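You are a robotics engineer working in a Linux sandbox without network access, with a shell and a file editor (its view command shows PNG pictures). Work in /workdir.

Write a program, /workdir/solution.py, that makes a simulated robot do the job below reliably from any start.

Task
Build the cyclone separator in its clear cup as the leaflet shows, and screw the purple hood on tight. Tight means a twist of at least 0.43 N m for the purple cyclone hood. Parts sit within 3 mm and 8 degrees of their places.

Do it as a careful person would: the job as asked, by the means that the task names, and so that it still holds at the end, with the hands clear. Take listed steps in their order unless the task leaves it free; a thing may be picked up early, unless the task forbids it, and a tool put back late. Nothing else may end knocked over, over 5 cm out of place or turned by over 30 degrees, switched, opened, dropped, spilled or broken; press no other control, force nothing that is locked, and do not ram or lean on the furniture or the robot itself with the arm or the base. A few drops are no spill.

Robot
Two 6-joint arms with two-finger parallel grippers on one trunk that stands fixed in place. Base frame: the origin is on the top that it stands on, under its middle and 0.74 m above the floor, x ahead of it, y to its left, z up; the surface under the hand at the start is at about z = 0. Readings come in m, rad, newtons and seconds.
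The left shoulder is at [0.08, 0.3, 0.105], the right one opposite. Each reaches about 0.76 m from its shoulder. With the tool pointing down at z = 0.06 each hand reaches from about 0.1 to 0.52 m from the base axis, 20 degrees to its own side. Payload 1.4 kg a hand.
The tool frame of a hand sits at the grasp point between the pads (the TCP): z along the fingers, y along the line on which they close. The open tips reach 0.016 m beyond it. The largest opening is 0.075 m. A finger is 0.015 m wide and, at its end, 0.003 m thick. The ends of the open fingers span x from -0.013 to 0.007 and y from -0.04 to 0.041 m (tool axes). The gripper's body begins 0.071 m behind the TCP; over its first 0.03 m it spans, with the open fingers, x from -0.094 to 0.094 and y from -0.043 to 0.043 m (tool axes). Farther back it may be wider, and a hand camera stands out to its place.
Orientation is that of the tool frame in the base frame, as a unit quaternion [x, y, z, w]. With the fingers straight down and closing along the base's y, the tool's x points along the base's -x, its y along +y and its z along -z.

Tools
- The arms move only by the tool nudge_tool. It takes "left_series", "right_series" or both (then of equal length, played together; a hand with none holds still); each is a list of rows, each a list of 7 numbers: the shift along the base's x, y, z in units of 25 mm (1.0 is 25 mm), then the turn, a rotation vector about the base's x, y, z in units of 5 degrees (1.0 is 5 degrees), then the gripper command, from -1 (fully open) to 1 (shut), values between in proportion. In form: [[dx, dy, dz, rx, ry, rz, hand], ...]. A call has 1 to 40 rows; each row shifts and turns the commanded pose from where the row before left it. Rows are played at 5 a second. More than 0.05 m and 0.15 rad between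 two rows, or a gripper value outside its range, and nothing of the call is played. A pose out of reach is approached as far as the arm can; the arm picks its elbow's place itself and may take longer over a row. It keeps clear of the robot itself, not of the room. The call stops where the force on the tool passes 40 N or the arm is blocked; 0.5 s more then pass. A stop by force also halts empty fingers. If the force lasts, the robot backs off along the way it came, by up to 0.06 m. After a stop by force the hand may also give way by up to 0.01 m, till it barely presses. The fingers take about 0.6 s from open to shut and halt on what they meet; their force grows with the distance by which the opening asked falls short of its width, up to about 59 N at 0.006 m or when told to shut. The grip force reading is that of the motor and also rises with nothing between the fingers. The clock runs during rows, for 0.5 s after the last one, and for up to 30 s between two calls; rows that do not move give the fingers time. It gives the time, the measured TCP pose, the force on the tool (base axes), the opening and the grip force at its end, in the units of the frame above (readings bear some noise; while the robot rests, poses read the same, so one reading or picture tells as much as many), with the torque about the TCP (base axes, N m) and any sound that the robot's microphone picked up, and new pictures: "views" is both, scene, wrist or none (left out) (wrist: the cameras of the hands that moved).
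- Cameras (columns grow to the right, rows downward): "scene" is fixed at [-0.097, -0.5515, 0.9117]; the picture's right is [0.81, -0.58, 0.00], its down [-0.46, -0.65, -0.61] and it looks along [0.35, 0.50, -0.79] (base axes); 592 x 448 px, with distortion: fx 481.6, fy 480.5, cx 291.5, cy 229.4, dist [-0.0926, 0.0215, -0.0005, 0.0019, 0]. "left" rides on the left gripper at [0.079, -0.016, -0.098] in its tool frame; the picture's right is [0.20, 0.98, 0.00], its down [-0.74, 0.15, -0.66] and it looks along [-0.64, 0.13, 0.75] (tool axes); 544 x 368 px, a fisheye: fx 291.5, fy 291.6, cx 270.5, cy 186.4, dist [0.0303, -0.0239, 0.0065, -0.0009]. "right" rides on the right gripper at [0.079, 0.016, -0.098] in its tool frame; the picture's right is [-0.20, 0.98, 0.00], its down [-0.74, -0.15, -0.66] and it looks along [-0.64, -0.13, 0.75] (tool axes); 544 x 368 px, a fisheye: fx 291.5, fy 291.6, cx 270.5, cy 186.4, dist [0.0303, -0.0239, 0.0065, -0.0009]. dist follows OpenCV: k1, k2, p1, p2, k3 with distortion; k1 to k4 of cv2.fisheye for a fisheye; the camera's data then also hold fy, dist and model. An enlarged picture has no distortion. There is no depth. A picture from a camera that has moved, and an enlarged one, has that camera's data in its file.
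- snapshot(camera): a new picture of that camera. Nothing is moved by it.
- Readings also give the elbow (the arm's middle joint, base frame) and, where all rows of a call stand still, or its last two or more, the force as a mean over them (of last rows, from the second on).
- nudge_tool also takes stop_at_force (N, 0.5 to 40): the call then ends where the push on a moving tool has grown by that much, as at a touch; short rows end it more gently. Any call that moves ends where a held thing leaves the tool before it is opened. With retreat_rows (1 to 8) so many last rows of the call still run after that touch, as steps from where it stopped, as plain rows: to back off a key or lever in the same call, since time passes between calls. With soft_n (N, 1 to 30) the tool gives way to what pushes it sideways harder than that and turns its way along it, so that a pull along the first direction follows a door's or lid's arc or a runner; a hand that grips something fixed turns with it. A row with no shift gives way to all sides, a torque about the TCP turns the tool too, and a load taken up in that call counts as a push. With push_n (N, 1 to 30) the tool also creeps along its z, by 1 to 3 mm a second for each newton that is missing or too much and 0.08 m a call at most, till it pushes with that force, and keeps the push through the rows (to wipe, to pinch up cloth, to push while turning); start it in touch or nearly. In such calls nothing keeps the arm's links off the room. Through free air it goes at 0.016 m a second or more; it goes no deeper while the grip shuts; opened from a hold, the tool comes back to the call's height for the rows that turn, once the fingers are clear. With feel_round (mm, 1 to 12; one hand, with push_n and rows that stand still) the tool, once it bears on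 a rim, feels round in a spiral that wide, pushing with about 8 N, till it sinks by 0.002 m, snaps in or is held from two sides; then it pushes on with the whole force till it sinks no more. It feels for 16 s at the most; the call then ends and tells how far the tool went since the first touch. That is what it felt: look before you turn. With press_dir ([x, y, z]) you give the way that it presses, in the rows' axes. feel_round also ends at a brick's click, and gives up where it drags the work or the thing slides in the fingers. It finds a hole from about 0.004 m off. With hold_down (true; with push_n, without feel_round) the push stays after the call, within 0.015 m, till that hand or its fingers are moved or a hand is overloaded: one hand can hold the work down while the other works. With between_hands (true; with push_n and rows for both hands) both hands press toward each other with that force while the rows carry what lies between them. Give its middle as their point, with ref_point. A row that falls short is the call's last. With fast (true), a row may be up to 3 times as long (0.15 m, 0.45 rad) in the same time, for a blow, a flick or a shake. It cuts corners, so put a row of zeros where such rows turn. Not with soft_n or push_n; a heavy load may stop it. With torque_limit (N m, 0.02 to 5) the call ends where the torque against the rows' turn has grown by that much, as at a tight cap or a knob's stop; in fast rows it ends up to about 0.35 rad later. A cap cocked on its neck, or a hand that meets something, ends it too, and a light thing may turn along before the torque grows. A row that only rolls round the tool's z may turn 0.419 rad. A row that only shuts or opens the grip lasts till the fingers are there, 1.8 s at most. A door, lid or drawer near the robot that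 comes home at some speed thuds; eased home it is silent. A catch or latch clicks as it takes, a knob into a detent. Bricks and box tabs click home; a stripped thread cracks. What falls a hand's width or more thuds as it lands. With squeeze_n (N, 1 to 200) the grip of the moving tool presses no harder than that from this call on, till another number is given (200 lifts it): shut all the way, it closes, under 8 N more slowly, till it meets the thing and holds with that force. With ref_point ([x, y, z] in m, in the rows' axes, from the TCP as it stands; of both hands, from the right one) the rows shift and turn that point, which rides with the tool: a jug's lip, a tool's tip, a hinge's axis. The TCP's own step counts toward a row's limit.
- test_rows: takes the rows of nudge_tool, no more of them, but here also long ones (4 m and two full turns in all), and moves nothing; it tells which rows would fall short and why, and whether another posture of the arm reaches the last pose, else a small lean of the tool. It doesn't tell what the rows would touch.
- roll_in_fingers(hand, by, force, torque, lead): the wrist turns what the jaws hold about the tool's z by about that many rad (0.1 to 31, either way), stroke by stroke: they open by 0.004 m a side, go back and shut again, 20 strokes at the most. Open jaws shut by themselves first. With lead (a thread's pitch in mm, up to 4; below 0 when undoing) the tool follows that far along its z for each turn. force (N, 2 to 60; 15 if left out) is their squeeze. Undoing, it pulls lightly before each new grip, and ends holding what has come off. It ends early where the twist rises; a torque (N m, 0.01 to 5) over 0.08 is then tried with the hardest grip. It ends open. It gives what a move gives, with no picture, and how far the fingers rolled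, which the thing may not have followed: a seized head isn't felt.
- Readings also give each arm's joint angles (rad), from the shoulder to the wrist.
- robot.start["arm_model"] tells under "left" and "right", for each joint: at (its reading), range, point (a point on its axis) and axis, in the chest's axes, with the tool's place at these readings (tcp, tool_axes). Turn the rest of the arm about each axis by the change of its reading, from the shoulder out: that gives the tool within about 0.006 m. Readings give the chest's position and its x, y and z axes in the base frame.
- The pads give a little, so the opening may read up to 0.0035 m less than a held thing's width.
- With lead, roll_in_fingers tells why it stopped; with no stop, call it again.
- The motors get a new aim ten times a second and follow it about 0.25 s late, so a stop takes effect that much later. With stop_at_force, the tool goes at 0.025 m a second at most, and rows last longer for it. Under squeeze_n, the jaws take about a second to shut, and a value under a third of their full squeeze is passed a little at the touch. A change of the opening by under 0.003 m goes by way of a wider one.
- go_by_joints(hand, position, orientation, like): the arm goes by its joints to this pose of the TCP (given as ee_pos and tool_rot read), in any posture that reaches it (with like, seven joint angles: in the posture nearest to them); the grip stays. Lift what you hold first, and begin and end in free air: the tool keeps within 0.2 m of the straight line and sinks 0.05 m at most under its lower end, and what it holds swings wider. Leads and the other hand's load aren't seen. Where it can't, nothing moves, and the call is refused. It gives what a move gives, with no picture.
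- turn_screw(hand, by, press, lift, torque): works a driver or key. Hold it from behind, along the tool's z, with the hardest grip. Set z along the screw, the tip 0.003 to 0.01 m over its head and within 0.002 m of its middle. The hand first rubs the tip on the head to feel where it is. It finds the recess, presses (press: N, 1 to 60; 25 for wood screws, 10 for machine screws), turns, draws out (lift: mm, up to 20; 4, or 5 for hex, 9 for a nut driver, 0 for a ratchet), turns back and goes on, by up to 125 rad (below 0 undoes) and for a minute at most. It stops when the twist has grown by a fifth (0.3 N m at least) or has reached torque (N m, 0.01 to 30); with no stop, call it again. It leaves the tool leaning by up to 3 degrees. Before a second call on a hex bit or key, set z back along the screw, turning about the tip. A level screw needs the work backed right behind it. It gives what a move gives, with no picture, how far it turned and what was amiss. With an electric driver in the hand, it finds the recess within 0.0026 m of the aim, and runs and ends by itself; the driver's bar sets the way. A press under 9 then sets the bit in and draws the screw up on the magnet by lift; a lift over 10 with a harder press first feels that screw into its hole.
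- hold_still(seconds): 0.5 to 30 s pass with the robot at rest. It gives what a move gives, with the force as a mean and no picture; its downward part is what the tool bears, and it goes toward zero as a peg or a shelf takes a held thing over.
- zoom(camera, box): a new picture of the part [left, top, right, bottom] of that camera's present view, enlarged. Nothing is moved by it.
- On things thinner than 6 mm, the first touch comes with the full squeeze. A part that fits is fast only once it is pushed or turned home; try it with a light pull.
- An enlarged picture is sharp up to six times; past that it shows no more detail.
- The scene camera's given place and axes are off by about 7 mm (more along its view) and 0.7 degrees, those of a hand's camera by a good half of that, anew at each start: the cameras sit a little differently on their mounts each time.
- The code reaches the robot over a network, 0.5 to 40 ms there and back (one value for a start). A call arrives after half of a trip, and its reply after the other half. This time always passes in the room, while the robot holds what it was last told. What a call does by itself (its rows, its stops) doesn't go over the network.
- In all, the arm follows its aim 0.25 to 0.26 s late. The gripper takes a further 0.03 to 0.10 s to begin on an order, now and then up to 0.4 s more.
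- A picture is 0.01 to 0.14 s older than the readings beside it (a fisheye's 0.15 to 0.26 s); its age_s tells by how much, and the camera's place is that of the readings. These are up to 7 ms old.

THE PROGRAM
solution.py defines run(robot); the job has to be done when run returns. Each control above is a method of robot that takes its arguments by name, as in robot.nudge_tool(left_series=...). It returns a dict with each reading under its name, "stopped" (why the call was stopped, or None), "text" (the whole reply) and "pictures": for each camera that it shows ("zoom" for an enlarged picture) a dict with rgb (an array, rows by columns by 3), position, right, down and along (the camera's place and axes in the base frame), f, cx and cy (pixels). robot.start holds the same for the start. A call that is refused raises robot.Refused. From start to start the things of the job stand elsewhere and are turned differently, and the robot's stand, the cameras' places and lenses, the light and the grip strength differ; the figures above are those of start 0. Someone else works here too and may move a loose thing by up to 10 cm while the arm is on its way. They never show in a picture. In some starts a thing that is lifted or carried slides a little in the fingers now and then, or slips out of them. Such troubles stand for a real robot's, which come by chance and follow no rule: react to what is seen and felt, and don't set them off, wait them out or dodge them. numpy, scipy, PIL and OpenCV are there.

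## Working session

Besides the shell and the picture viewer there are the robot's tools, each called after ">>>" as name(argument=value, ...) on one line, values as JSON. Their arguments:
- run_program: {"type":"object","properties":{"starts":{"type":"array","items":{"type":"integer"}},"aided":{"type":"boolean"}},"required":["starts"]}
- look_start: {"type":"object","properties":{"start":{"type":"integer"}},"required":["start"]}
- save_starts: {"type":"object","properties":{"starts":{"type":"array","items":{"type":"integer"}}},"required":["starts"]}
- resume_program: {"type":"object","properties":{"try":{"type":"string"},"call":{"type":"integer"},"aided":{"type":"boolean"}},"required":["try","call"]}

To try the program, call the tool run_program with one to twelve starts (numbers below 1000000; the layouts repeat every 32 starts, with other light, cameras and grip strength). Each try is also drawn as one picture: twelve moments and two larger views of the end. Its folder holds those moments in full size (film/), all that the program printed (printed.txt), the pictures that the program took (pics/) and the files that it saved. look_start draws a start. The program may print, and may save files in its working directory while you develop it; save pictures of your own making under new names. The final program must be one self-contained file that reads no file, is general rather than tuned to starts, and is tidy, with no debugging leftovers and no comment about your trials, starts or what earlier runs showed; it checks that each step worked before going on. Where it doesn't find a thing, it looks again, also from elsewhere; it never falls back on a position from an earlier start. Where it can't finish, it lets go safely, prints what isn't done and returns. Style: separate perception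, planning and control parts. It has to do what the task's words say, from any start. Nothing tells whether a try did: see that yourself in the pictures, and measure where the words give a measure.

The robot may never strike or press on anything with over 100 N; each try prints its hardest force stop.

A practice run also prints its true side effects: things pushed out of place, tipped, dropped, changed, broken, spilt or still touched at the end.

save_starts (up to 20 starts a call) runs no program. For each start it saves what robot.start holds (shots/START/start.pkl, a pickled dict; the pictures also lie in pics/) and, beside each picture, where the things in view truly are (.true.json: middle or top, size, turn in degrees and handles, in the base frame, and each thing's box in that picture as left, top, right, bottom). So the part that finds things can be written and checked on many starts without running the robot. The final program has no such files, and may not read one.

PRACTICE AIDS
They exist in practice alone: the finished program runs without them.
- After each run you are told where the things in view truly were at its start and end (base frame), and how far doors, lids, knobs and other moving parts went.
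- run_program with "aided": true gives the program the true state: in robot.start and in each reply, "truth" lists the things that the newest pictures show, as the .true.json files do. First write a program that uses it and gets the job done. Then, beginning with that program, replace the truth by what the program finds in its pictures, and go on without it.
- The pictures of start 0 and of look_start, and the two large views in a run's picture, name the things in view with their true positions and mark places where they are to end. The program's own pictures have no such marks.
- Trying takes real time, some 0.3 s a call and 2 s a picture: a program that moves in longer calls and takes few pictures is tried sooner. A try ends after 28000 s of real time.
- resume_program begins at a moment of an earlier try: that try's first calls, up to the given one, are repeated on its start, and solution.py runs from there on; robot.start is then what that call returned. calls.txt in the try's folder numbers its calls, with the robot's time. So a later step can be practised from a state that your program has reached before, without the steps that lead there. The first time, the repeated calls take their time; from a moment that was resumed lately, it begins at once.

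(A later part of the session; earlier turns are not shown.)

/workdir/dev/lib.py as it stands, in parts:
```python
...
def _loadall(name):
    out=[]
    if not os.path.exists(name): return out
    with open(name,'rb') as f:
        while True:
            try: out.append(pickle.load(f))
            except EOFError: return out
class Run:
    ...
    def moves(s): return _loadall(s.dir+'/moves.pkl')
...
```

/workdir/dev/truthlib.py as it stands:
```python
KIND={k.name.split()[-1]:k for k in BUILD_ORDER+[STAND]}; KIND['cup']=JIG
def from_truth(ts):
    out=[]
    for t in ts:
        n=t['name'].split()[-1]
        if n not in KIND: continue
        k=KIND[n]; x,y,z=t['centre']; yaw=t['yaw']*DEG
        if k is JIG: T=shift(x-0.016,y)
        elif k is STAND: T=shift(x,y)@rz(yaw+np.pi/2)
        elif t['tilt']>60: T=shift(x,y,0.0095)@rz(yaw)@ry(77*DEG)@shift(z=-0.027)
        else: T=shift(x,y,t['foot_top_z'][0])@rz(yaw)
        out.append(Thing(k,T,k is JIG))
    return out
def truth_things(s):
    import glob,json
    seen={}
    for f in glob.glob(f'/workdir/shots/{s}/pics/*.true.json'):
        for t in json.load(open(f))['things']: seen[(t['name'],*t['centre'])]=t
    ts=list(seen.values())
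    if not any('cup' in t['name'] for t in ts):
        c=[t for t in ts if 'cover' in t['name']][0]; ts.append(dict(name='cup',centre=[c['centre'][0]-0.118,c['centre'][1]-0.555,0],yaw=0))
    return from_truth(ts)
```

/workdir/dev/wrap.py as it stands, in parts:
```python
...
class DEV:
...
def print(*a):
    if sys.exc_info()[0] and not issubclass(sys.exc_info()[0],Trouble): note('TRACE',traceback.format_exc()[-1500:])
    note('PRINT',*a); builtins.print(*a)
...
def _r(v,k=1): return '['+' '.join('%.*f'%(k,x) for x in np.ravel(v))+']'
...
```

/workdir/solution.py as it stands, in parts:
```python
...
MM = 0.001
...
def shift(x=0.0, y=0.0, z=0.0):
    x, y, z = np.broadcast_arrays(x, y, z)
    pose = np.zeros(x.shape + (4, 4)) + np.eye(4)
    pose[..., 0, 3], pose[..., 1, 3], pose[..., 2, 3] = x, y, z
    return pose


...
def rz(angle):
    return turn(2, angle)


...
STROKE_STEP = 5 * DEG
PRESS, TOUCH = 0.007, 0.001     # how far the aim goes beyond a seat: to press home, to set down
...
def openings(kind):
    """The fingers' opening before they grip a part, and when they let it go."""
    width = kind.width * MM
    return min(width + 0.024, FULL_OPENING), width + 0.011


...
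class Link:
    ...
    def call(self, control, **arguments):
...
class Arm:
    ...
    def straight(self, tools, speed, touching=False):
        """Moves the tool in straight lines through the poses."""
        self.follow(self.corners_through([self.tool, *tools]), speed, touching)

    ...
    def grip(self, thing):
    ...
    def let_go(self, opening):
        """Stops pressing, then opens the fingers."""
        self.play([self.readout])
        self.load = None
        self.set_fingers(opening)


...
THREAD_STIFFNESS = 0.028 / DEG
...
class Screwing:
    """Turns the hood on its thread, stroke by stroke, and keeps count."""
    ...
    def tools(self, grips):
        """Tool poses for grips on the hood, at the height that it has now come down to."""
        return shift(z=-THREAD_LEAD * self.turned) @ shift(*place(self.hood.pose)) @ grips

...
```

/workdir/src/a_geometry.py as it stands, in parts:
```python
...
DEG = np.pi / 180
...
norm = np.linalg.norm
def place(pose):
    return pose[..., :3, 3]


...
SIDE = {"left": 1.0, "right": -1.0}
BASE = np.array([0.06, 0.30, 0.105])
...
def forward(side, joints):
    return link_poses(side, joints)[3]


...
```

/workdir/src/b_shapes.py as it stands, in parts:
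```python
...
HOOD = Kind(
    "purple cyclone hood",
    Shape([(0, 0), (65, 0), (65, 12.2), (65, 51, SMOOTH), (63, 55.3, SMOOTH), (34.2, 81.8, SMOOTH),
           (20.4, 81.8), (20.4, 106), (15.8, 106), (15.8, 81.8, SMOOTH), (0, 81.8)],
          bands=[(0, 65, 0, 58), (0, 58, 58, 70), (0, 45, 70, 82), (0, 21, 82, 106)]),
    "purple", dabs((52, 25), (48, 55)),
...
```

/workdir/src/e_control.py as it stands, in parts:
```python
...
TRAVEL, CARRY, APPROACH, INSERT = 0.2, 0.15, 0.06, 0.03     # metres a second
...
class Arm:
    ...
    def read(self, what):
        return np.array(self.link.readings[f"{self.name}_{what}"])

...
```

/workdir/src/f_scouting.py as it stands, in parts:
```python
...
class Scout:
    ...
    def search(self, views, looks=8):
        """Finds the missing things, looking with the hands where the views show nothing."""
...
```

```bash
cd /workdir && cat dev/final2.py; sed -n 1,60p dev/lib.py; grep -n "def apparent" -A32 src/f_scouting.py; grep -n "def inspect" -A40 src/f_scouting.py
```

```text
"""true offsets (mm) of the built-in parts from their nominal places, before the hood is screwed"""
import sys,glob,pickle,numpy as np
from collections import defaultdict
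def load(n):
    out=[]
    with open(n,'rb') as f:
        while True:
            try: out.append(pickle.load(f))
            except Exception: return out
S=defaultdict(list)
for d in [d for n in sys.argv[1:] for d in sorted(glob.glob('/workdir/runs/%03d_start*'%int(n)))]:
    V=load(d+'/views.pkl'); cup=next(t for v in V for t in v['truth'] if t['name'].endswith('cup')); ax=np.array(cup['centre'][:2])-(0.016,0)
    last={}; cones={}
    for v in V:
        for t in v['truth']:
            p=(np.array(t['centre'][:2])-ax)*1000; n=t['name'].split()[-1]
            if n=='cone' and np.hypot(*p)<45 and abs(t['centre'][2]-0.095)<0.002:
                k=round((np.degrees(np.arctan2(p[1],p[0]))-30)/60)%6; a=np.radians(30+60*k); cones[k]=(p-35*np.array([np.cos(a),np.sin(a)]),t['tilt'])
            elif np.hypot(*p)<10: last[n]=(p,t['tilt'],(t['yaw']-30+30)%60-30)
    for n,x in last.items(): S[n].append((*x[0],x[1],x[2]))
    for x in cones.values(): S['cone'].append((*x[0],x[1],0))
    if len(cones)==6: S['worst cone'].append((*max((x[0] for x in cones.values()),key=lambda p:np.hypot(*p)),max(x[1] for x in cones.values()),0))
for n in 'tube skirt shroud deck cone disc cartridge'.split()+['worst cone']:
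    v=np.array(S[n]); r=np.hypot(*v[:,:2].T); print('%-11s n%3d mean'%(n,len(v)),v[:,:2].mean(0).round(2),'rms %.2f'%np.sqrt((r**2).mean()),'top',np.sort(r)[-5:].round(1),'tilt max',v[:,2].max(),'yaw sd %.1f max %.0f'%(v[:,3].std(),np.abs(v[:,3]).max()) if n in('deck','disc') else '')
import sys,json,glob,pickle,time,os
for f in sorted(glob.glob('/workdir/src/[a-g]*.py')): exec(compile(open(f).read(),f,'exec'))
np.set_printoptions(precision=3,suppress=True,linewidth=170)
exec(open('/workdir/dev/truthlib.py').read())
def draw(view,things,others=(),scale=1.5,col=(0,255,0),im=None,mask=True):
    if im is None:
        im=view.picture['rgb'].copy()
        if mask: im[view.covered>0]=im[view.covered>0]*0.7+np.array([70,0,0])
        im=cv2.resize(im,None,fx=scale,fy=scale,interpolation=cv2.INTER_CUBIC)
    if things:
        for u,v in Outline(view,things,others).pixels: cv2.circle(im,(int(((u+.5)*scale-.5)*16),int(((v+.5)*scale-.5)*16)),10,col,-1,cv2.LINE_AA,4)
    return im
def tile(ims,cols,path='/tmp/m.png',scale=1):
    ims=[cv2.resize(i,None,fx=scale,fy=scale,interpolation=cv2.INTER_AREA) for i in ims] if scale!=1 else ims
    h=max(i.shape[0] for i in ims); w=max(i.shape[1] for i in ims); M=np.zeros((h*((len(ims)+cols-1)//cols),w*cols,3),np.uint8)
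    for k,i in enumerate(ims): M[k//cols*h:k//cols*h+i.shape[0],k%cols*w:k%cols*w+i.shape[1]]=i
    cv2.imwrite(path,M[...,::-1])
def label(im,t): im=im.copy(); cv2.putText(im,t,(5,18),0,0.55,(0,0,0),3); cv2.putText(im,t,(5,18),0,0.55,(255,255,0),1); return im
def nominal(h):
    s=SIDE[h]; return frame([[0.2028*s,0.9792,0],[-0.7385,0.153*s,-0.657],[-0.643,0.1333*s,0.754]],(0.079,-0.016*s,-0.098))
def q6(r,h): return np.array(r[h+'_joint angles'])[[0,1,3,4,5,6]]
def mmdeg(v): return np.round(np.asarray(v)*np.repeat([1000,1/DEG],3),1)
import io
KINDS={k.name:k for k in list(globals().values()) if isinstance(k,Kind)}
def _loadall(name):
    out=[]
    if not os.path.exists(name): return out
    with open(name,'rb') as f:
        while True:
            try: out.append(pickle.load(f))
            except EOFError: return out
class Run:
    def __init__(s,n):
        n=str(n).split('.')+['*']; s.dir=sorted(glob.glob('/workdir/runs/%03d_start%s'%(int(n[0]),n[1])))[-1]; s.views=_loadall(s.dir+'/views.pkl'); s.log=_loadall(s.dir+'/log.pkl'); s.cache={}
        s.jig=next((e['jig'] for e in s.log if e['jig'] is not None),None); s.true_jig=s.log[-1]['true_jig'] if s.log else None
    @property
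    def moves(s): return _loadall(s.dir+'/moves.pkl')
    def view(s,n,pose=None,tint=None):
        m=s.views[n]; v=View(dict(m['meta'],rgb=cv2.imread(s.dir+'/dbg/%03d.png'%n)[...,::-1].copy()),m['pose'] if pose is None else np.array(pose),[])
        v.covered=cv2.imread(s.dir+'/dbg/%03dc.png'%n,0); v.table_tint=None if tint is None else np.array(tint); v.num=n; v.info=m; return v
    def un(s,blob):
        things={}
        class U(pickle.Unpickler):
            def persistent_load(u,p):
                if p[0]=='kind': return KINDS[p[1]]
                if p[0]=='view': return s.view(*p[1:])
                if p[0]=='thing': return things.setdefault(str(p),Thing(KINDS[p[1]],np.array(p[2]),p[3]))
                if p[0]=='fit': return Fit(np.array(p[1]),np.array(p[2]),p[3],p[4],np.array(p[5]))
        return U(io.BytesIO(blob)).load()
    def call(s,n): e=s.log[n]; return e['name'],s.un(e['args']),s.un(e['result'])
    def truth(s,vnum):
        "true things of a view, in the program's world"
        W=s.jig@inv(s.true_jig); return [t.at(W@t.pose) for t in from_truth(s.views[vnum]['truth'])]
    def picture(s,n,scale=1,again=False):
        name,a,r=s.call(n)
        if again: r=globals()[name](*a)
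        v=a[0][-1] if isinstance(a[0],list) else a[0]
        if name=='measure_camera': v.pose=r[0]; return label(draw(v,[a[1]],scale=scale),'#%d %.2f'%(n,r[1].support))
        if name=='measure_assembly': return label(draw(v,[t.at(r.motion@t.pose) for t in a[1]],a[2],scale=scale),'#%d %.2f'%(n,r.support))
        im=draw(v,[a[1]],a[2],scale=scale,col=(255,0,0))
411:    def apparent(self, arm, spot, part):
412-        """The spot's pose as the hand camera sees it past the part, and the view that shows it."""
413-        if not spot.final:
414-            return spot.pose, self.eyes.close(arm.name, part.hull)
415-        assembly = self.bench.assembly
416-        view = self.eyes.close(arm.name, np.vstack([part.hull, *(t.hull for t in assembly[-7:])]))
417-        loose = [thing for thing in self.bench.but(arm.load and arm.load.thing) if not thing.fixed]
418-        target = measure_assembly(view, assembly, [part, *loose]).motion @ spot.pose
419-        # The parts below may have shifted; so for one that floats the arm's reckoning counts more.
420-        return line(spot.pose, target, 6)[2] if part.kind.floats else target, view
421-
422-    def inspect(self, arm, part, spot):
423-        """Looks for the part at a spot; gives it as it is found there, fixed if it sits well."""
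424-        kind, others = part.kind, self.bench.things
425-        target, view = self.apparent(arm, spot, part)
426-        spin = rz(spin_to(spot.pose, part.pose, spot.period))
427-        fit = measure_seated(view, part.at(target @ spin), others)
428-        if credibility(view, kind, fit, others) < SURE - 0.05:
429-            return None
430-        found, wanted = Thing(kind, spot.pose @ inv(target) @ fit.pose), part.at(spot.pose @ spin)
431-        miss, leeway = found.middle - wanted.middle, self.bench.leeway(kind)
432-        if (spot.final and norm(miss[:2]) < leeway and miss[2] < 3.5 * MM
433-                and norm(gap(found.pose, wanted.pose)[3:]) < kind.askew * DEG):
434-            # Each cone draws the deck along to where it belongs.
435-            pose = wanted.pose if kind in (DECK, CONE) else found.pose
436-            return Thing(kind, levelled(pose, place(spot.pose)[2]), fixed=True)
437-        return found
422:    def inspect(self, arm, part, spot):
423-        """Looks for the part at a spot; gives it as it is found there, fixed if it sits well."""
424-        kind, others = part.kind, self.bench.things
425-        target, view = self.apparent(arm, spot, part)
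426-        spin = rz(spin_to(spot.pose, part.pose, spot.period))
427-        fit = measure_seated(view, part.at(target @ spin), others)
428-        if credibility(view, kind, fit, others) < SURE - 0.05:
429-            return None
430-        found, wanted = Thing(kind, spot.pose @ inv(target) @ fit.pose), part.at(spot.pose @ spin)
431-        miss, leeway = found.middle - wanted.middle, self.bench.leeway(kind)
432-        if (spot.final and norm(miss[:2]) < leeway and miss[2] < 3.5 * MM
433-                and norm(gap(found.pose, wanted.pose)[3:]) < kind.askew * DEG):
434-            # Each cone draws the deck along to where it belongs.
435-            pose = wanted.pose if kind in (DECK, CONE) else found.pose
436-            return Thing(kind, levelled(pose, place(spot.pose)[2]), fixed=True)
437-        return found
```

```bash
cd /workdir && cat dev/wrap.py; cat build.sh; grep -n "def measure_seated" -A36 src/c2_finding.py
```

```text
# ============================ development logging ============================
import sys,pickle,io,os,time,traceback,builtins
class DEV:
    log=[]; views=[]; truth=[]; job=None; t0=time.time(); notes=[]; moves=[]
def note(*a):
    s='%6.1f '%(DEV.job.arms['left'].link.readings['clock'] if DEV.job else 0)+' '.join(str(x) for x in a)
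    with open('notes.txt','a') as f: f.write(s+'\n')
def print(*a):
    if sys.exc_info()[0] and not issubclass(sys.exc_info()[0],Trouble): note('TRACE',traceback.format_exc()[-1500:])
    note('PRINT',*a); builtins.print(*a)
class _P(pickle.Pickler):
    def persistent_id(s,o):
        if isinstance(o,Kind): return ('kind',o.name)
        if isinstance(o,View) and hasattr(o,'num'): return ('view',o.num,o.pose.tolist(),None if o.table_tint is None else list(o.table_tint))
        if isinstance(o,Thing): return ('thing',o.kind.name,o.pose.tolist(),o.fixed)
        if isinstance(o,Fit): return ('fit',o.pose.tolist(),o.motion.tolist(),float(o.support),o.count,o.information.tolist())
def _dump(o):
    b=io.BytesIO(); _P(b).dump(o); return b.getvalue()
def _append(name,o):
    with open(name,'ab') as f: pickle.dump(o,f)
def _r(v,k=1): return '['+' '.join('%.*f'%(k,x) for x in np.ravel(v))+']'
def _true_pose(t):
    n=t['name'].split()[-1]; k=KIND.get(n)
    if k is None or 'centre' not in t: return None
    return k,np.array(t['centre']),t
def _vs_truth(thing):
    j=DEV.job.bench.jig
    if j is None or DEV.true_jig is None: return ''
    W=DEV.true_jig@inv(j.pose); m=apply(W,thing.middle[None])[0]
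    c=[x for x in map(_true_pose,DEV.truth) if x and x[0] is thing.kind]
    if not c: return 'no truth'
    k,p,t=min(c,key=lambda x:norm(x[1]-m))
    s='err%s tilt %.1f/%s'%(_r((m-p)*1000),tilt(thing.pose)/DEG,t['tilt'])
    if k.period: s+=' yaw %.1f'%(wrap(heading(W@thing.pose)-t['yaw']*DEG-(np.pi/2 if k is STAND else 0),k.period)/DEG)
    return s+' true%s'%_r(p*1000,0)
DEV.true_jig=None
KIND={k.name.split()[-1]:k for k in BUILD_ORDER+[STAND]}
_call=Link.call
def _logged_call(self,control,**a):
    r=_call(self,control,**a)
    if r.get('truth'):
        DEV.truth=r['truth']
        for t in r['truth']:
            if t['name'].endswith('cup') and DEV.true_jig is None: DEV.true_jig=shift(t['centre'][0]-0.016,t['centre'][1])
    if control=='test_rows' and 'every row is in reach' not in r['text']: note('  test_rows:',r['text'][:260].replace('\n',' '))
    if control=='nudge_tool':
        extra=[l for l in r['text'].split('\n') if not l.startswith(('left','right','chest','clock','truth','head'))]
        if extra: note('  >>',str(extra)[:300])
    return r
Link.call=_logged_call
_view=Eyes.view
def _logged_view(self,camera,picture):
    v=_view(self,camera,picture); v.num=len(DEV.views); DEV.views.append(None)
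    os.makedirs('dbg',exist_ok=True); cv2.imwrite('dbg/%03d.png'%v.num,picture['rgb'][...,::-1],[cv2.IMWRITE_PNG_COMPRESSION,1]); cv2.imwrite('dbg/%03dc.png'%v.num,v.covered)
    _append('views.pkl',dict(num=v.num,camera=camera,meta={k:x for k,x in picture.items() if k!='rgb'},truth=DEV.truth,pose=v.pose,clock=self.link.readings['clock'],
        arms={h:dict(joints=a.joints,readout=a.readout,trend=a.trend,errors=a.model.errors,mount=a.model.nominal_mount,width=a.width,force=a.read('ft_force')) for h,a in self.arms.items()}))
    return v
Eyes.view=_logged_view
def _wrap(name):
    f=globals()[name]
    def g(*a):
        blob=_dump(a); t=time.process_time(); r=f(*a); t=time.process_time()-t
        n=len(DEV.log); DEV.log.append(None); j=DEV.job.bench.jig
        _append('log.pkl',dict(n=n,name=name,args=blob,result=_dump(r),jig=None if j is None else j.pose,true_jig=DEV.true_jig))
        vs=a[0] if isinstance(a[0],list) else [a[0]]; tag='#%d %s v%s %.1fs'%(n,name,vs[-1].num if vs else None,t)
        if name=='find': note(tag,a[1].name,len(r),'of',a[2],'least %.2f'%a[5],*[_r(x.middle*1000,0)+(_vs_truth(x) if DEV.job.bench.lost else '') for x in r])
        elif name=='find_fallen': note(tag,a[1].name,'near',_r(a[2]*1000,0),'->',r and _vs_truth(r))
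        elif name=='find_moved':
            if r: note(tag,a[1].kind.name,'MOVED by %.0f'%(apart(r,a[1])*1000),_vs_truth(r))
        elif name=='has_left':
            if r: note(tag,a[1].kind.name,'LEFT')
        elif name=='measure_camera': note(tag,'reach %.1f sup %.2f n %d'%(a[2],r[1].support,r[1].count),_r(mmdeg(gap(r[0],a[0].pose))))
        elif name=='measure_tcp': note(tag,None if r is None else _r((r-place(inv(a[1])))*1000))
        elif name=='measure_assembly': note(tag,'sup %.2f n %d'%(r.support,r.count),'top moves',_r((a[1][-1].at(r.motion@a[1][-1].pose).middle-a[1][-1].middle)*1000),_r(mmdeg(gap(r.motion,np.eye(4)))[3:]))
        else: note(tag,a[1].kind.name.split()[-1],'sup %.2f n %d'%(r.support,r.count),'moved',_r(mmdeg(gap(r.pose,a[1].pose))),_vs_truth(a[1].at(r.pose)))
        return r
    globals()[name]=g
def mmdeg(v): return np.asarray(v)*np.repeat([1000,1/DEG],3)
for _n in 'find find_moved find_fallen has_left measure_camera measure_tcp measure_assembly measure_loose measure_held measure_seated'.split(): _wrap(_n)
_follow=Arm.follow
def _logged_follow(self,corners,speed,touching=False):
    q0,a0,t0,l0=self.readout,self.aim,self.trend.copy(),self.lags.copy()
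    try: _follow(self,corners,speed,touching)
    finally:
        T=self.model.tool(np.array(corners[-1]))
        _append('moves.pkl',dict(arm=self.name,q0=q0,aim0=a0,trend0=t0,lags=l0,corners=np.array(corners),speed=speed,touching=touching,q=self.readout,aim=self.aim,trend=self.trend,load=self.load.thing.kind.name if self.load else None))
        note('   %s v%.2f%s at'%(self.name[0],speed,'T' if touching else ''),_r(place(self.tool)*1000,0),'err',_r(mmdeg(gap(self.tool,T))),'F',_r(self.read('ft_force'),0),'Mz %.2f'%self.read('moment')[2],'w %.1f'%(self.width*1000))
Arm.follow=_logged_follow
def _trace(cls,name,after=None):
    f=getattr(cls,name)
    def g(self,*a):
        t=time.time(); r=f(self,*a); note('== %s %.0fs real %.0f'%(name,time.time()-t,time.time()-DEV.t0),after(self,a,r) if after else ''); return r
    setattr(cls,name,g)
def _move(s,a,m):
    q=s.spaces[m.hand].model.solve(m.tool)
    return 'MOVE %s %s cost %.1f pitch %.0f skew %.0f final %s'%(m.thing.kind.name.upper(),m.hand,m.cost,np.degrees(np.arctan2(-m.grip[2,0],-m.grip[2,2])),np.degrees(np.arcsin(m.grip[2,1])),m.spot.final)+_r(q/DEG,0)+' to'+_r(place(m.spot.pose)*1000,0)
_trace(MovePlanner,'first_move',_move)
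_trace(Scout,'inspect',lambda s,a,r:'None' if r is None else 'fixed %s off %s '%(r.fixed,_r((r.middle-a[1].at(a[2].pose).middle)*1000))+_vs_truth(r))
_trace(Scout,'look_at',lambda s,a,r:r[0].name+' camera '+_r(place(r[0].model.camera(r[0].joints))*1000,0))
_trace(Screwing,'tighten',lambda s,a,r:'turned %.0f last %.2f base %.2f'%(s.turned/DEG,s.moments[-1],np.median(s.moments[:12])))
_trace(Scout,'calibrate',lambda s,a,r:_r(a[0].model.errors/np.r_[[DEG]*6,[MM]*3,[DEG]*3,[MM]*3,[DEG]*3])+' resid '+' '.join('%.1f'%(norm(apply(a[0].model.camera(q)@inv(c),s.bench.jig.middle[None])[0]-s.bench.jig.middle)*1000) for q,c,_ in a[0].calibration.sightings))
def _surveyed(s,a,r):
    seen={}
    for v in _load('views.pkl'):
        for t in v['truth']: seen[(t['name'],*t['centre'])]=t
    DEV.truth=list(seen.values())
    return 'base '+_r(place(s.bench.robot_base)*1000)+(' true offset '+_r(mmdeg(gap(s.bench.jig.pose,DEV.true_jig))) if DEV.true_jig is not None else '')+''.join('\n         %s %s'%(t.kind.name.split()[-1],_vs_truth(t)) for t in s.bench.things[1:])
def _load(name):
    out=[]
    with open(name,'rb') as f:
        while True:
            try: out.append(pickle.load(f))
            except EOFError: return out
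_trace(Scout,'survey',_surveyed)
_trace(Scout,'clear_view',lambda s,a,r:str([int(np.abs(parkings(x.side)-x.parking).sum(1).argmin()) for x in s.arms.values()])+' hidden %.2f'%r.mean())
_trace(Job,'lower',lambda s,a,r:str(r)+' z %.1f'%((place(a[0].held.pose)[2]-place(a[2])[2])*1000))
_init=Job.__init__
def _job_init(self,robot): _init(self,robot); DEV.job=self
Job.__init__=_job_init
_run=run
def run(robot):
    try: _run(robot)
    except Exception: print(traceback.format_exc()[-1200:])
    note('END real %.0f'%(time.time()-DEV.t0)); builtins.print('end; to do:',len(DEV.job.bench.to_do),'tight',DEV.job.tight,'real %.0f'%(time.time()-DEV.t0))
import resource
_run2=run
def run(robot):
    _run2(robot); note('END maxrss MB',resource.getrusage(resource.RUSAGE_SELF).ru_maxrss//1024,'cpu %.0f'%time.process_time())
#!/bin/bash
cd /workdir; cat src/[a-g]*.py > solution.py
if [ "$1" != final ]; then cat dev/wrap.py >> solution.py; [ -n "$2" ] && cat "$2" >> solution.py; fi
python3 -m py_compile solution.py && wc -l solution.py
234:def measure_seated(view, thing, others):
235-    """Where a part that has been let go appears; it may sit high or askew."""
236-    near = trial_twists(span(3, 1), span(3, 1), span(1.5, 1.5))
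237-    far = trial_twists(span(5, 1), span(5, 1), (-1.5, 0, 1.5, 3, 5, 7), span(4, 4), span(4, 4))
238-    return likelier(align([view], [[thing]], others, doubts(2, 2, 2, 2, 2, 3), near),
239-                    align([view], [[thing]], others, doubts(4, 4, 4, 3, 3, 4), far, tries=3))
240-
241-
242-def measure_assembly(view, fixed, others):
243-    """How far from its believed place the assembly appears in a hand camera's view."""
244-    shifts = span(6, 0.75)
245-    fit = align([view], [fixed], others, doubts(2, 2, 2, 0.35, 0.35, 0.35),
246-                trial_twists(shifts, shifts, span(3, 1.5), axes=view.pose), place(view.pose))
247-    return fit if fit.support > SURE - 0.1 and fit.count > 25 else Fit(fixed[0].pose, np.eye(4))
248-
249-
250-def measure_camera(view, jig, reach, doubt):
251-    """The true pose of a camera whose aim is within reach (degrees) of what is thought."""
252-    turns = span(reach, max(reach / 20, 0.05))
253-    trials = trial_twists(z=span(2 * reach, 2 * reach), about_x=turns, about_y=turns,
254-                          about_z=span(0.6 * reach, 0.2 * reach), axes=view.pose)
255-    fit = align([view], [[jig]], [], doubt, trials, place(view.pose), 3)
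256-    return inv(fit.motion) @ view.pose, fit
257-
258-
259-def measure_tcp(views, mount):
260-    """Where the grasp point lies in a hand camera's frame, from views of the open fingers."""
261-    views = [View(view.picture, mount, []) for view in views]
262-    shifts = span(10, 1)
263-    fit = align(views, [[Thing(OPEN_FINGERS, np.eye(4))]], [], doubts(5, 5, 5, 0.5, 0.5, 0.5),
264-                trial_twists(shifts, shifts, span(10, 2)), place(mount))
265-    return place(inv(mount) @ fit.motion) if fit.support > SURE else None
266-
267-
268-# =============================================================================
269-# Perception: calibrating an arm
270-# =============================================================================
```

```bash
cd /workdir && for s in 2072 2070 345; do f=runs/047_start$s/notes.txt; n=$(grep -n "== inspect" $f | tail -1 | cut -d: -f1); tail -n +$n $f | grep "T at" | awk '{for(i=1;i<=NF;i++) if($i=="Mz") printf "%s ", $(i+1)}'; echo; done; f=runs/047_start2072/notes.txt; n=$(grep -n "== inspect" $f | tail -1 | cut -d: -f1); tail -n +$((n-16)) $f | head -36 | cut -c1-150; grep -n "def efforts" -A14 src/*.py; grep -n "def timed" -A14 src/*.py; grep -n "^def line" -A8 src/*.py;  grep -n "^def pointing" -A8 src/*.py; grep -n "^def heading" -A6 src/*.py
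```

```text
0.09 0.08 0.08 0.07 0.07 0.04 0.09 0.08 0.09 0.11 0.14 0.12 0.12 0.01 0.09 0.04 0.14 0.06 0.10 0.07 0.09 0.10 0.08 0.24 0.66 
0.15 0.13 0.08 0.12 0.15 0.05 0.12 0.14 0.08 0.07 0.07 0.10 0.04 0.06 0.09 0.04 0.08 0.10 0.14 0.08 0.06 0.16 0.61 0.73 
0.04 0.05 0.09 0.03 0.07 0.08 0.06 0.10 0.07 0.02 0.05 0.06 0.14 0.09 0.13 0.03 0.08 0.11 0.09 0.11 0.08 0.10 0.05 0.38 0.46 0.71 
 579.6 #380 measure_held v278 0.2s hood sup 0.70 n 253 moved [-0.5 -0.2 -0.0 -0.1 0.2 0.0] err[0.3 -0.6 2.9] tilt 1.8/2 true[422 -501 70]
 585.0    r v0.15 at [287 -254 274] err [-2.7 1.5 -1.0 -0.1 0.4 -0.1] F [1 -0 -0] Mz 0.04 w 39.1
 587.3    r v0.06 at [287 -256 217] err [-1.9 -0.5 -0.7 0.0 0.7 0.1] F [0 1 -1] Mz -0.03 w 39.1
 587.3 #381 measure_held v279 0.2s hood sup 0.74 n 252 moved [0.0 0.1 -0.0 0.2 0.0 -0.0] err[-0.3 0.6 1.2] tilt 0.7/1 true[290 -236 167]
 587.3 #382 measure_assembly v280 0.0s sup 0.00 n 0 top moves [0.0 0.0 0.0] [0.0 0.0 0.0]
 588.8    r v0.03 at [289 -256 212] err [0.4 -0.4 -1.6 -0.0 -0.1 -0.1] F [1 -0 1] Mz 0.02 w 39.1
 590.2    r v0.03T at [288 -257 202] err [-0.3 -1.3 0.3 -0.1 -0.2 -0.1] F [1 0 -1] Mz 0.01 w 39.1
 591.9    r v0.03T at [289 -257 188] err [0.1 -0.9 7.8 0.2 -1.1 -0.1] F [0 0 6] Mz 0.00 w 39.1
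 593.2    r v0.03 at [290 -256 188] err [1.5 0.2 1.8 0.1 -0.5 0.0] F [-0 -1 1] Mz -0.01 w 39.1
 594.1    r v0.03 at [290 -257 188] err [1.7 -0.7 1.8 0.1 -0.4 -0.1] F [-1 0 1] Mz -0.04 w 39.1
 595.1    r v0.03 at [290 -256 188] err [1.5 0.2 1.8 0.1 -0.5 0.0] F [-1 -2 4] Mz 0.02 w 39.1
 596.0    r v0.03 at [290 -255 188] err [1.4 0.5 1.8 0.0 -0.5 0.1] F [-1 -1 4] Mz -0.01 w 39.1
 596.0 == lower 26s real 937 True z 0.8
 599.9    r v0.06 at [265 -262 227] err [0.8 0.1 2.6 0.3 -0.7 0.2] F [0 -0 -0] Mz 0.02 w 51.3
 599.9 #383 measure_assembly v281 0.0s sup 0.00 n 0 top moves [0.0 0.0 0.0] [0.0 0.0 0.0]
 599.9 #384 measure_seated v281 0.3s hood sup 0.72 n 292 moved [-0.4 -0.6 1.3 -0.2 0.0 -0.0] err[-0.3 -0.4 1.8] tilt 0.2/0 true[292 -235 138]
 599.9 == inspect 2s real 945 fixed True off [-0.3 -0.7 0.0] err[-0.3 -0.5 0.5] tilt 0.0/0 true[292 -235 138]
 604.1    r v0.20 at [276 -283 221] err [1.6 -0.6 -1.3 0.0 0.5 -0.2] F [-1 1 -2] Mz -0.02 w 64.1
 606.1    r v0.06 at [290 -261 184] err [1.2 0.4 -1.3 -0.2 -0.4 -0.3] F [-0 -1 0] Mz 0.02 w 64.1
 609.0    r v0.20T at [288 -259 184] err [0.6 0.6 5.4 0.1 -1.0 0.1] F [-0 -3 5] Mz 0.09 w 40.5
 610.5    r v0.20T at [286 -257 184] err [0.4 -0.3 5.5 -0.3 -1.2 0.5] F [1 -1 5] Mz 0.08 w 40.5
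 612.1    r v0.20T at [286 -255 183] err [0.7 -0.5 5.2 -0.7 -0.9 1.0] F [-1 -0 2] Mz 0.08 w 40.5
 613.8    r v0.20T at [288 -254 183] err [1.9 -2.0 5.6 -0.7 -0.6 1.4] F [-3 -0 4] Mz 0.07 w 40.5
 619.3    r v0.20 at [289 -262 183] err [-0.1 -1.4 -1.4 -0.2 0.1 -0.0] F [0 0 -1] Mz 0.01 w 64.2
 622.4    r v0.20T at [286 -259 182] err [-1.5 0.2 4.9 0.2 -0.6 -0.0] F [0 -1 6] Mz 0.07 w 39.1
 623.9    r v0.20T at [284 -257 182] err [-1.8 -0.4 4.5 0.1 -0.5 0.7] F [-0 -1 5] Mz 0.04 w 39.1
 625.5    r v0.20T at [285 -254 182] err [-0.4 0.0 5.0 -0.2 -0.2 1.0] F [-2 -1 2] Mz 0.09 w 39.1
 627.2    r v0.20T at [286 -252 182] err [-0.5 -0.6 5.0 -0.2 -0.2 1.2] F [-2 0 2] Mz 0.08 w 39.1
 632.7    r v0.20 at [289 -261 184] err [0.5 -0.1 0.1 0.2 0.4 0.0] F [0 1 0] Mz -0.04 w 64.0
 635.5    r v0.20T at [287 -259 183] err [0.1 -0.1 6.2 0.7 -0.9 0.1] F [-1 -1 5] Mz 0.09 w 40.0
 637.1    r v0.20T at [286 -257 183] err [-0.4 0.2 6.3 0.3 -1.5 0.4] F [-2 -3 4] Mz 0.11 w 40.0
 638.7    r v0.20T at [287 -255 182] err [0.8 -0.5 6.0 -0.1 -1.0 1.5] F [-3 -1 1] Mz 0.14 w 40.0
 640.2    r v0.20T at [288 -253 182] err [1.3 -1.1 6.7 -0.5 -1.1 1.0] F [-2 -0 3] Mz 0.12 w 40.0
 641.4    r v0.20T at [287 -253 182] err [0.6 -1.2 6.4 -0.6 -1.2 1.4] F [-3 1 5] Mz 0.12 w 40.0
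 646.8    r v0.20 at [290 -261 183] err [1.1 -0.1 0.2 -0.0 -0.2 0.1] F [-1 1 -1] Mz -0.02 w 64.1
 649.7    r v0.20T at [286 -259 182] err [-0.8 -0.0 6.3 0.6 -0.7 0.1] F [-1 -3 4] Mz 0.01 w 39.9
src/d_planning.py:86:def efforts(model, joints):
src/d_planning.py-87-    """How long each leg between joint angles is, turns counted as metres too."""
src/d_planning.py-88-    tools = model.tool(joints)
src/d_planning.py-89-    steps = gap(tools[1:], tools[:-1])
src/d_planning.py-90-    return np.max([norm(steps[:, :3], axis=1), 0.33 * norm(steps[:, 3:], axis=1),
src/d_planning.py-91-                   0.25 * np.abs(np.diff(joints, axis=0)).max(1)], 0)
src/d_planning.py-92-
src/d_planning.py-93-
src/d_planning.py-94-def timed(model, corners, speed):
src/d_planning.py-95-    """Joint angles row by row along the corners, starting and ending gently."""
src/d_planning.py-96-    dense = np.vstack([np.linspace(a, b, 6)[:-1] for a, b in zip(corners, corners[1:])]
src/d_planning.py-97-                      + [corners[-1]])
src/d_planning.py-98-    along = np.r_[0, np.cumsum(efforts(model, dense) + 1e-9)]
src/d_planning.py-99-    count = int(np.ceil(along[-1] / (speed * ROW_TIME)))
src/d_planning.py-100-    ticks = np.linspace(0, along[-1], 4 * count + 1)
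src/d_planning.py:94:def timed(model, corners, speed):
src/d_planning.py-95-    """Joint angles row by row along the corners, starting and ending gently."""
src/d_planning.py-96-    dense = np.vstack([np.linspace(a, b, 6)[:-1] for a, b in zip(corners, corners[1:])]
src/d_planning.py-97-                      + [corners[-1]])
src/d_planning.py-98-    along = np.r_[0, np.cumsum(efforts(model, dense) + 1e-9)]
src/d_planning.py-99-    count = int(np.ceil(along[-1] / (speed * ROW_TIME)))
src/d_planning.py-100-    ticks = np.linspace(0, along[-1], 4 * count + 1)
src/d_planning.py-101-    even = np.c_[tuple(np.interp(ticks, along, column) for column in dense.T)]
src/d_planning.py-102-    padded = np.pad(even, ((4, 4), (0, 0)), "edge")
src/d_planning.py-103-    return np.lib.stride_tricks.sliding_window_view(padded, 5, axis=0).mean(-1)[::4]
src/d_planning.py-104-
src/d_planning.py-105-
src/d_planning.py-106-def raised(model, joints, random, count=150):
src/d_planning.py-107-    """Joint angles that lift the hand from here, by various amounts and ways."""
src/d_planning.py-108-    tool = model.tool(joints)
src/a_geometry.py:107:def line(start, end, count=8):
src/a_geometry.py-108-    """Poses evenly spaced on the straight way, both ends included."""
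src/a_geometry.py-109-    steps = np.linspace(0, 1, count)[:, None] * gap(end, start)
src/a_geometry.py-110-    return twist(steps, place(start)) @ start
src/a_geometry.py-111-
src/a_geometry.py-112-
src/a_geometry.py-113-def tilt(pose):
src/a_geometry.py-114-    return np.arccos(np.clip(pose[..., 2, 2], -1, 1))
src/a_geometry.py-115-
src/a_geometry.py:154:def pointing(yaw, pitch, roll=0.0):
src/a_geometry.py-155-    """The tool facing along yaw, its fingers pitched outward from straight down."""
src/a_geometry.py-156-    return rz(yaw) @ ry(-pitch) @ rx(roll) @ DOWN
src/a_geometry.py-157-
src/a_geometry.py-158-
src/a_geometry.py-159-def link_poses(side, joints):
src/a_geometry.py-160-    """Poses of the upper arm, the forearm, the wrist link and the tool."""
src/a_geometry.py-161-    q = np.moveaxis(joints, -1, 0)
src/a_geometry.py-162-    upper = shift(*BASE * (1, side, 1)) @ rz(-side * q[0]) @ shift(SHOULDER) @ ry(q[1])
src/a_geometry.py:117:def heading(pose):
src/a_geometry.py-118-    return np.arctan2(pose[1, 0] - pose[0, 1], pose[0, 0] + pose[1, 1])
src/a_geometry.py-119-
src/a_geometry.py-120-
src/a_geometry.py-121-def levelled(pose, height=0.0):
src/a_geometry.py-122-    return shift(*place(pose)[:2], height) @ rz(heading(pose))
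src/a_geometry.py-123-
```

```bash
cd /workdir && cat > dev/latforce.py <<'E'
"""lateral force while screwing, against the tool's heading and the arm's outward direction"""
exec(open('/workdir/dev/lib.py').read())
import re
rows=[]
for d in [d for n in sys.argv[1:] for d in sorted(glob.glob('/workdir/runs/%03d_start*'%int(n)))]:
    M=_loadall(d+'/moves.pkl'); N=[l for l in open(d+'/notes.txt') if re.search(r' [lr] v\d\.\d\dT? at',l)]
    if len(M)!=len(N): print(d,len(M),len(N)); continue
    R=[]
    for m,l in zip(M,N):
        if m['touching'] and m['speed']==TRAVEL and m['load']==HOOD.name:
            F=np.array(re.search(r'F \[([^\]]*)\]',l).group(1).split(),float); Mz=float(re.search(r'Mz (\S+)',l).group(1))
            if Mz>0.2: continue
            s=SIDE[m['arm']]; T=forward(s,m['q']); z=T[:3,2]; x=T[:3,0]
            h=np.cross(T[:3,1],(0,0,1)); h/=norm(h); pitch=np.arctan2(z@h,-z[2])
            o=(place(T)-BASE*(1,s,1))*(1,1,0); r=norm(o); o/=r
            R.append((*F,*h[:2],*o[:2],pitch,r,s))
    R=np.array(R); rows.append(R)
    F=R[:,:2]; h=R[:,3:5]; o=R[:,5:7]; p=lambda v:np.c_[-v[:,1],v[:,0]]
    ang=np.degrees(np.arctan2((h*p(o)).sum(1),(h*o).sum(1)))
    print(d.split('/')[-1],'side %d pitch %2.0f reach %.2f head-out %4.0f..%4.0f'%(R[0,9],R[:,7].mean()/DEG,R[:,8].mean(),ang.max(),ang.min()),'Fh %.1f Fside %.1f Fz %.1f'%((F*h).sum(1).mean(),(F*p(h)).sum(1).mean(),R[:,2].mean()),'Fxy',F.mean(0).round(1))
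R=np.vstack(rows); F=R[:,:2]; h=R[:,3:5]; o=R[:,5:7]; sp=np.sin(R[:,7:8])
for names,cols in (('o',[o]),('h',[h]),('h o',[h,o]),('h o ph po',[h,o,p(h),p(o)]),('h*sp o',[h*sp,o]),('h h*sp o ph po',[h,h*sp,o,p(h),p(o)])):
    A=np.stack([c.ravel() for c in cols],1); c,*_=np.linalg.lstsq(A,F.ravel(),rcond=None); print(names,c.round(2),'rms %.2f of %.2f'%((A@c-F.ravel()).std(),np.sqrt((F**2).mean())))
E
python3 dev/latforce.py 47 42 39 | cut -c1-140
```

```text
047_start2058 side -1 pitch 40 reach 0.23 head-out   19.. -42 Fh -1.6 Fside -1.3 Fz 3.8 Fxy [-1.7 -0.6]
047_start2060 side -1 pitch 40 reach 0.24 head-out   17.. -43 Fh -1.2 Fside -2.1 Fz 3.3 Fxy [-1.  -1.8]
047_start2061 side -1 pitch 41 reach 0.23 head-out   20.. -43 Fh -2.1 Fside -1.4 Fz 4.0 Fxy [-2.3 -0.5]
047_start2064 side -1 pitch 39 reach 0.23 head-out   19.. -41 Fh -1.9 Fside -1.0 Fz 3.5 Fxy [-1.9 -0.3]
047_start2068 side 1 pitch 36 reach 0.36 head-out   36.. -47 Fh -0.7 Fside -1.2 Fz 1.8 Fxy [-1.   0.3]
047_start2069 side -1 pitch 37 reach 0.23 head-out   22.. -41 Fh -2.1 Fside -1.0 Fz 4.1 Fxy [-2.1 -0.2]
047_start2070 side 1 pitch 37 reach 0.41 head-out   30.. -52 Fh -1.5 Fside -1.5 Fz 2.0 Fxy [-1.4  1. ]
047_start2072 side -1 pitch 36 reach 0.24 head-out   24.. -38 Fh -1.8 Fside -0.8 Fz 3.6 Fxy [-1.4 -0.9]
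047_start2073 side -1 pitch 40 reach 0.28 head-out   37.. -45 Fh -1.8 Fside -0.7 Fz 3.5 Fxy [-1.1 -1.2]
047_start283 side -1 pitch 37 reach 0.35 head-out   34.. -47 Fh -1.6 Fside -1.2 Fz 2.6 Fxy [-0.7 -1.4]
047_start344 side -1 pitch 36 reach 0.24 head-out   24.. -38 Fh -1.9 Fside -0.9 Fz 4.0 Fxy [-1.6 -1.1]
047_start345 side -1 pitch 40 reach 0.29 head-out   38.. -45 Fh -1.8 Fside -1.3 Fz 2.9 Fxy [-0.7 -1.8]
042_start288 side 1 pitch 37 reach 0.33 head-out   31.. -52 Fh -1.1 Fside -1.6 Fz 2.6 Fxy [-1.5  0.2]
042_start291 side -1 pitch 34 reach 0.28 head-out   20.. -42 Fh -1.2 Fside -1.0 Fz 3.2 Fxy [-0.6 -1.1]
042_start293 side -1 pitch 39 reach 0.35 head-out   31.. -51 Fh -0.4 Fside -1.6 Fz 2.2 Fxy [ 0.4 -1. ]
042_start295 side 1 pitch 35 reach 0.33 head-out   30.. -52 Fh -1.1 Fside -1.6 Fz 2.2 Fxy [-1.6  0.1]
042_start297 side 1 pitch 42 reach 0.42 head-out   32.. -49 Fh -0.7 Fside -1.6 Fz 1.9 Fxy [-1.3  0.4]
042_start299 side -1 pitch 34 reach 0.35 head-out   31.. -52 Fh -0.9 Fside -0.9 Fz 2.5 Fxy [-0.3 -0.9]
042_start300 side -1 pitch 40 reach 0.24 head-out   19.. -42 Fh -1.4 Fside -0.8 Fz 3.0 Fxy [-1.1 -0.6]
042_start302 side 1 pitch 35 reach 0.32 head-out   31.. -50 Fh -0.8 Fside -1.2 Fz 2.3 Fxy [-1.1  0.2]
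042_start304 side -1 pitch 39 reach 0.23 head-out   20.. -40 Fh -1.7 Fside -1.1 Fz 3.6 Fxy [-1.8 -0.5]
042_start307 side -1 pitch 39 reach 0.28 head-out   27.. -56 Fh -1.1 Fside -1.6 Fz 2.3 Fxy [-0.2 -1.8]
042_start309 side -1 pitch 37 reach 0.23 head-out   22.. -42 Fh -1.8 Fside -1.2 Fz 3.7 Fxy [-1.9 -0.6]
042_start315 side -1 pitch 37 reach 0.35 head-out   34.. -48 Fh -0.9 Fside -1.5 Fz 2.0 Fxy [ 0.2 -1.3]
039_start194 side -1 pitch 38 reach 0.31 head-out   30.. -51 Fh -0.8 Fside -1.4 Fz 2.0 Fxy [ 0.1 -1.1]
039_start196 side -1 pitch 40 reach 0.34 head-out   31.. -50 Fh -1.4 Fside -1.3 Fz 1.9 Fxy [-0.6 -1.5]
039_start198 side -1 pitch 33 reach 0.28 head-out   23.. -38 Fh -1.0 Fside -1.6 Fz 2.9 Fxy [-0.2 -1.6]
039_start199 side 1 pitch 35 reach 0.33 head-out   30.. -51 Fh -1.4 Fside -1.6 Fz 2.6 Fxy [-1.9  0.5]
039_start200 side 1 pitch 37 reach 0.36 head-out   36.. -47 Fh -1.1 Fside -1.4 Fz 1.8 Fxy [-1.4  0.7]
039_start202 side -1 pitch 40 reach 0.23 head-out   20.. -41 Fh -2.1 Fside -1.0 Fz 3.9 Fxy [-2.3 -0.2]
039_start203 side -1 pitch 34 reach 0.35 head-out   30.. -51 Fh -0.9 Fside -1.5 Fz 2.4 Fxy [ 0.1 -1.3]
039_start205 side -1 pitch 41 reach 0.23 head-out   19.. -41 Fh -1.6 Fside -1.4 Fz 3.9 Fxy [-1.7 -0.6]
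039_start206 side 1 pitch 35 reach 0.32 head-out   31.. -50 Fh -0.8 Fside -1.7 Fz 2.1 Fxy [-1.6  0. ]
039_start207 side -1 pitch 38 reach 0.32 head-out   34.. -47 Fh -1.1 Fside -1.4 Fz 2.3 Fxy [-0.3 -1.3]
039_start215 side -1 pitch 36 reach 0.24 head-out   23.. -40 Fh -1.3 Fside -1.3 Fz 3.0 Fxy [-1.1 -1.3]
039_start218 side -1 pitch 39 reach 0.34 head-out   29.. -51 Fh -1.6 Fside -1.4 Fz 2.2 Fxy [-0.7 -1.7]
o [-1.39] rms 1.36 of 1.70
h [-1.36] rms 1.33 of 1.70
h o [-0.6  -0.87] rms 1.33 of 1.70
h o ph po [-1.24  0.02 -2.1   0.89] rms 1.01 of 1.70
h*sp o [-1.04 -0.84] rms 1.33 of 1.70
h h*sp o ph po [ 1.58 -4.62  0.02 -2.09  0.88] rms 1.00 of 1.70
```

```bash
cd /workdir
cat > dev/offsets.py <<'E'
OFFSETS=[(0,0),(4,3),(4,0),(0,3),(6,5),(3,2),(3,2),(3,2)]
def upper(job):
    link=job.arms['left'].link; link.call('snapshot',camera='scene'); P={}
    for k,t in enumerate(DEV.truth):
        n=t['name'].split()[-1]
        if n in('hood','cone','deck','disc','cartridge'): P.setdefault(n,[]).append(np.array(t['centre'][:2])*1000)
    return P
def shifted(P,Q):
    d=[(np.sum(P[n],0)-np.sum(Q[n],0),len(P[n])) for n in P if n in Q and len(P[n])==len(Q[n])]
    return sum(x for x,_ in d)/sum(c for _,c in d),sum(c for _,c in d)
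def tighten(self, arm, stroke):
    job=DEV.job; k=0
    while self.lacking > 0.03:
        a,b=OFFSETS[k]; k+=1; before=upper(job); S=[]
        arm.grip(self.hood)
        angle, end = 0.0, STROKE_STEP * (len(stroke) - 1)
        while self.lacking > 0.03 and angle < end - DEG:
            step = min(np.clip(self.lacking / THREAD_STIFFNESS, 3 * DEG, 20 * DEG), end - angle)
            way = self.tools(rz(-angle - step * np.r_[0.5, 1]) @ stroke[0])
            left=way[:,:3,1]*(1,1,0); ahead=np.cross(left,(0,0,1))
            arm.straight(shift(*((-a*ahead-b*left)*MM-(0,0,PRESS)).T) @ way, TRAVEL, touching=True)
            angle, self.turned = angle + step, self.turned + step
            self.moments.append(arm.read("moment")[2]); S.append((upper(job),np.array([ahead[-1],left[-1]]),arm.read('ft_force')))
        arm.let_go(openings(HOOD)[0]); after=upper(job)
        D=[H[:,:2]@(shifted(P,before)[0]+shifted(P,after)[0])/2 for P,H,F in S]
        builtins.print((a,b),'tilt',_r(np.mean(D,0),2),_r([d[0] for d in D]),_r([d[1] for d in D]),'F',_r(np.mean([np.r_[H@F,F[2]] for P,H,F in S],0)),'creep',_r(shifted(after,before)[0],2),shifted(after,before)[1])
        if self.lacking > 0.03: arm.straight(self.tools(stroke[::-4]), TRAVEL)
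    builtins.print('turned %.0f last %.2f'%(self.turned/DEG,self.moments[-1]),'ahead',_r(ahead[-1]))
Screwing.tighten=tighten
E
cat dev/states.py dev/resumed.py dev/offsets.py > /tmp/resume_extra.py && ./build.sh dev /tmp/resume_extra.py
```

```text
2780 solution.py
```

>>> resume_program(try="047_start2072", call=587, aided=true)

```text
start 2072: the program ran to its end; ended at 684 s after 134 calls; force stops 0; side effects: none; picture: runs/053_start2072/film.png
truly, at the start (base frame, m): grey dust tube middle [0.129, -0.11, 0.034], turned -115.0 degrees; orange dust skirt middle [0.162, 0.056, 0.014], turned 50.0 degrees; mesh shroud middle [0.371, -0.077, 0.025], turned -94.0 degrees; white cone deck middle [0.516, 0.076, 0.01], turned 36.0 degrees; yellow cyclone cone middle [0.361, -0.362, 0.027], turned -177.0 degrees; yellow cyclone cone middle [0.16, -0.221, 0.027], turned 117.0 degrees; yellow cyclone cone middle [0.268, -0.552, 0.027], turned -19.0 degrees; yellow cyclone cone middle [0.457, -0.188, 0.027], turned -32.0 degrees; yellow cyclone cone middle [0.114, -0.428, 0.01], turned -139.0 degrees; yellow cyclone cone middle [0.185, -0.494, 0.027], turned -23.0 degrees; blue vortex disc middle [0.455, -0.344, 0.018], turned 178.0 degrees; small pleated cartridge middle [0.234, -0.623, 0.015], turned 9.0 degrees; purple cyclone hood middle [0.428, -0.504, 0.053], turned 14.0 degrees; clear turbo brush cover middle [0.426, 0.32, 0.029], turned -90.0 degrees; red comb middle [0.302, 0.32, 0.024], turned -90.0 degrees; clear cyclone cup middle [0.308, -0.235, 0.049], turned -90.0 degrees
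truly, at the end (base frame, m): orange dust skirt middle [0.293, -0.234, 0.059], turned -26.0 degrees; purple cyclone hood middle [0.292, -0.234, 0.132], turned -25.0 degrees; clear cyclone cup middle [0.308, -0.235, 0.049], turned -91.0 degrees; cone stand middle [0.282, -0.43, 0.02], turned -90.0 degrees; cyclone leaflet middle [0.636, -0.235, 0.133], turned -90.0 degrees
begin     cu(0,0)y-90 sk(0,1) sh(0,0) de(-1,0)y31 di(0,0) ca(-1,0)y93
(0, 0) tilt [0.81 0.32] [0.0 1.2 1.0 0.9 0.9] [0.0 0.7 0.1 0.4 0.4] F [-1.7 -0.8 3.9] creep [0.00 0.00] 1
(4, 3) tilt [0.58 -0.11] [0.0 0.0 1.0 1.3] [0.0 0.0 0.1 -0.5] F [-0.5 0.2 2.4] creep [0.00 0.00] 1
(4, 0) tilt [0.67 0.82] [0.6 0.3 0.9 0.9] [0.8 1.0 1.1 0.4] F [-1.2 -1.5 2.2] creep [0.00 0.00] 1
(0, 3) tilt [0.68 -0.02] [0.8 0.0 1.0 0.9] [-0.6 0.0 0.1 0.4] F [-1.4 -0.3 3.4] creep [0.00 0.00] 1
(6, 5) tilt [-0.33 -0.78] [-0.6 -0.3 0.0 -0.5] [-0.8 -1.0 0.0 -1.3] F [0.8 0.1 2.0] creep [0.00 0.00] 1
(3, 2) tilt [-0.15 -0.13] [-0.3 -0.1 -0.0] [-0.4 -0.5 0.5] F [-0.0 -1.0 3.3] creep [0.00 1.00] 1
turned 457 last 0.73 ahead [1.0 -0.1 0.0]
end       cu(0,0)y-91 ho(0,1)z132 sk(1,1)
```

```bash
cd /workdir && ls runs | tail -3 && for f in src/*.py; do cmp $f old/src_052/$(basename $f); done; wc -l solution.py; sed -i "s/link.call('snapshot',camera='scene'); P={}/link.call('snapshot',camera=job.mover.active.name); P={}/; s/^OFFSETS=.*/OFFSETS=[(5,3),(0,0),(5,3),(3,3),(6,2),(5,3),(5,3),(5,3)]/" dev/offsets.py && cat dev/states.py dev/resumed.py dev/offsets.py > /tmp/resume_extra.py && ./build.sh dev /tmp/resume_extra.py
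```

```text
052_start362
052_start363
053_start2072
2780 solution.py
2780 solution.py
```

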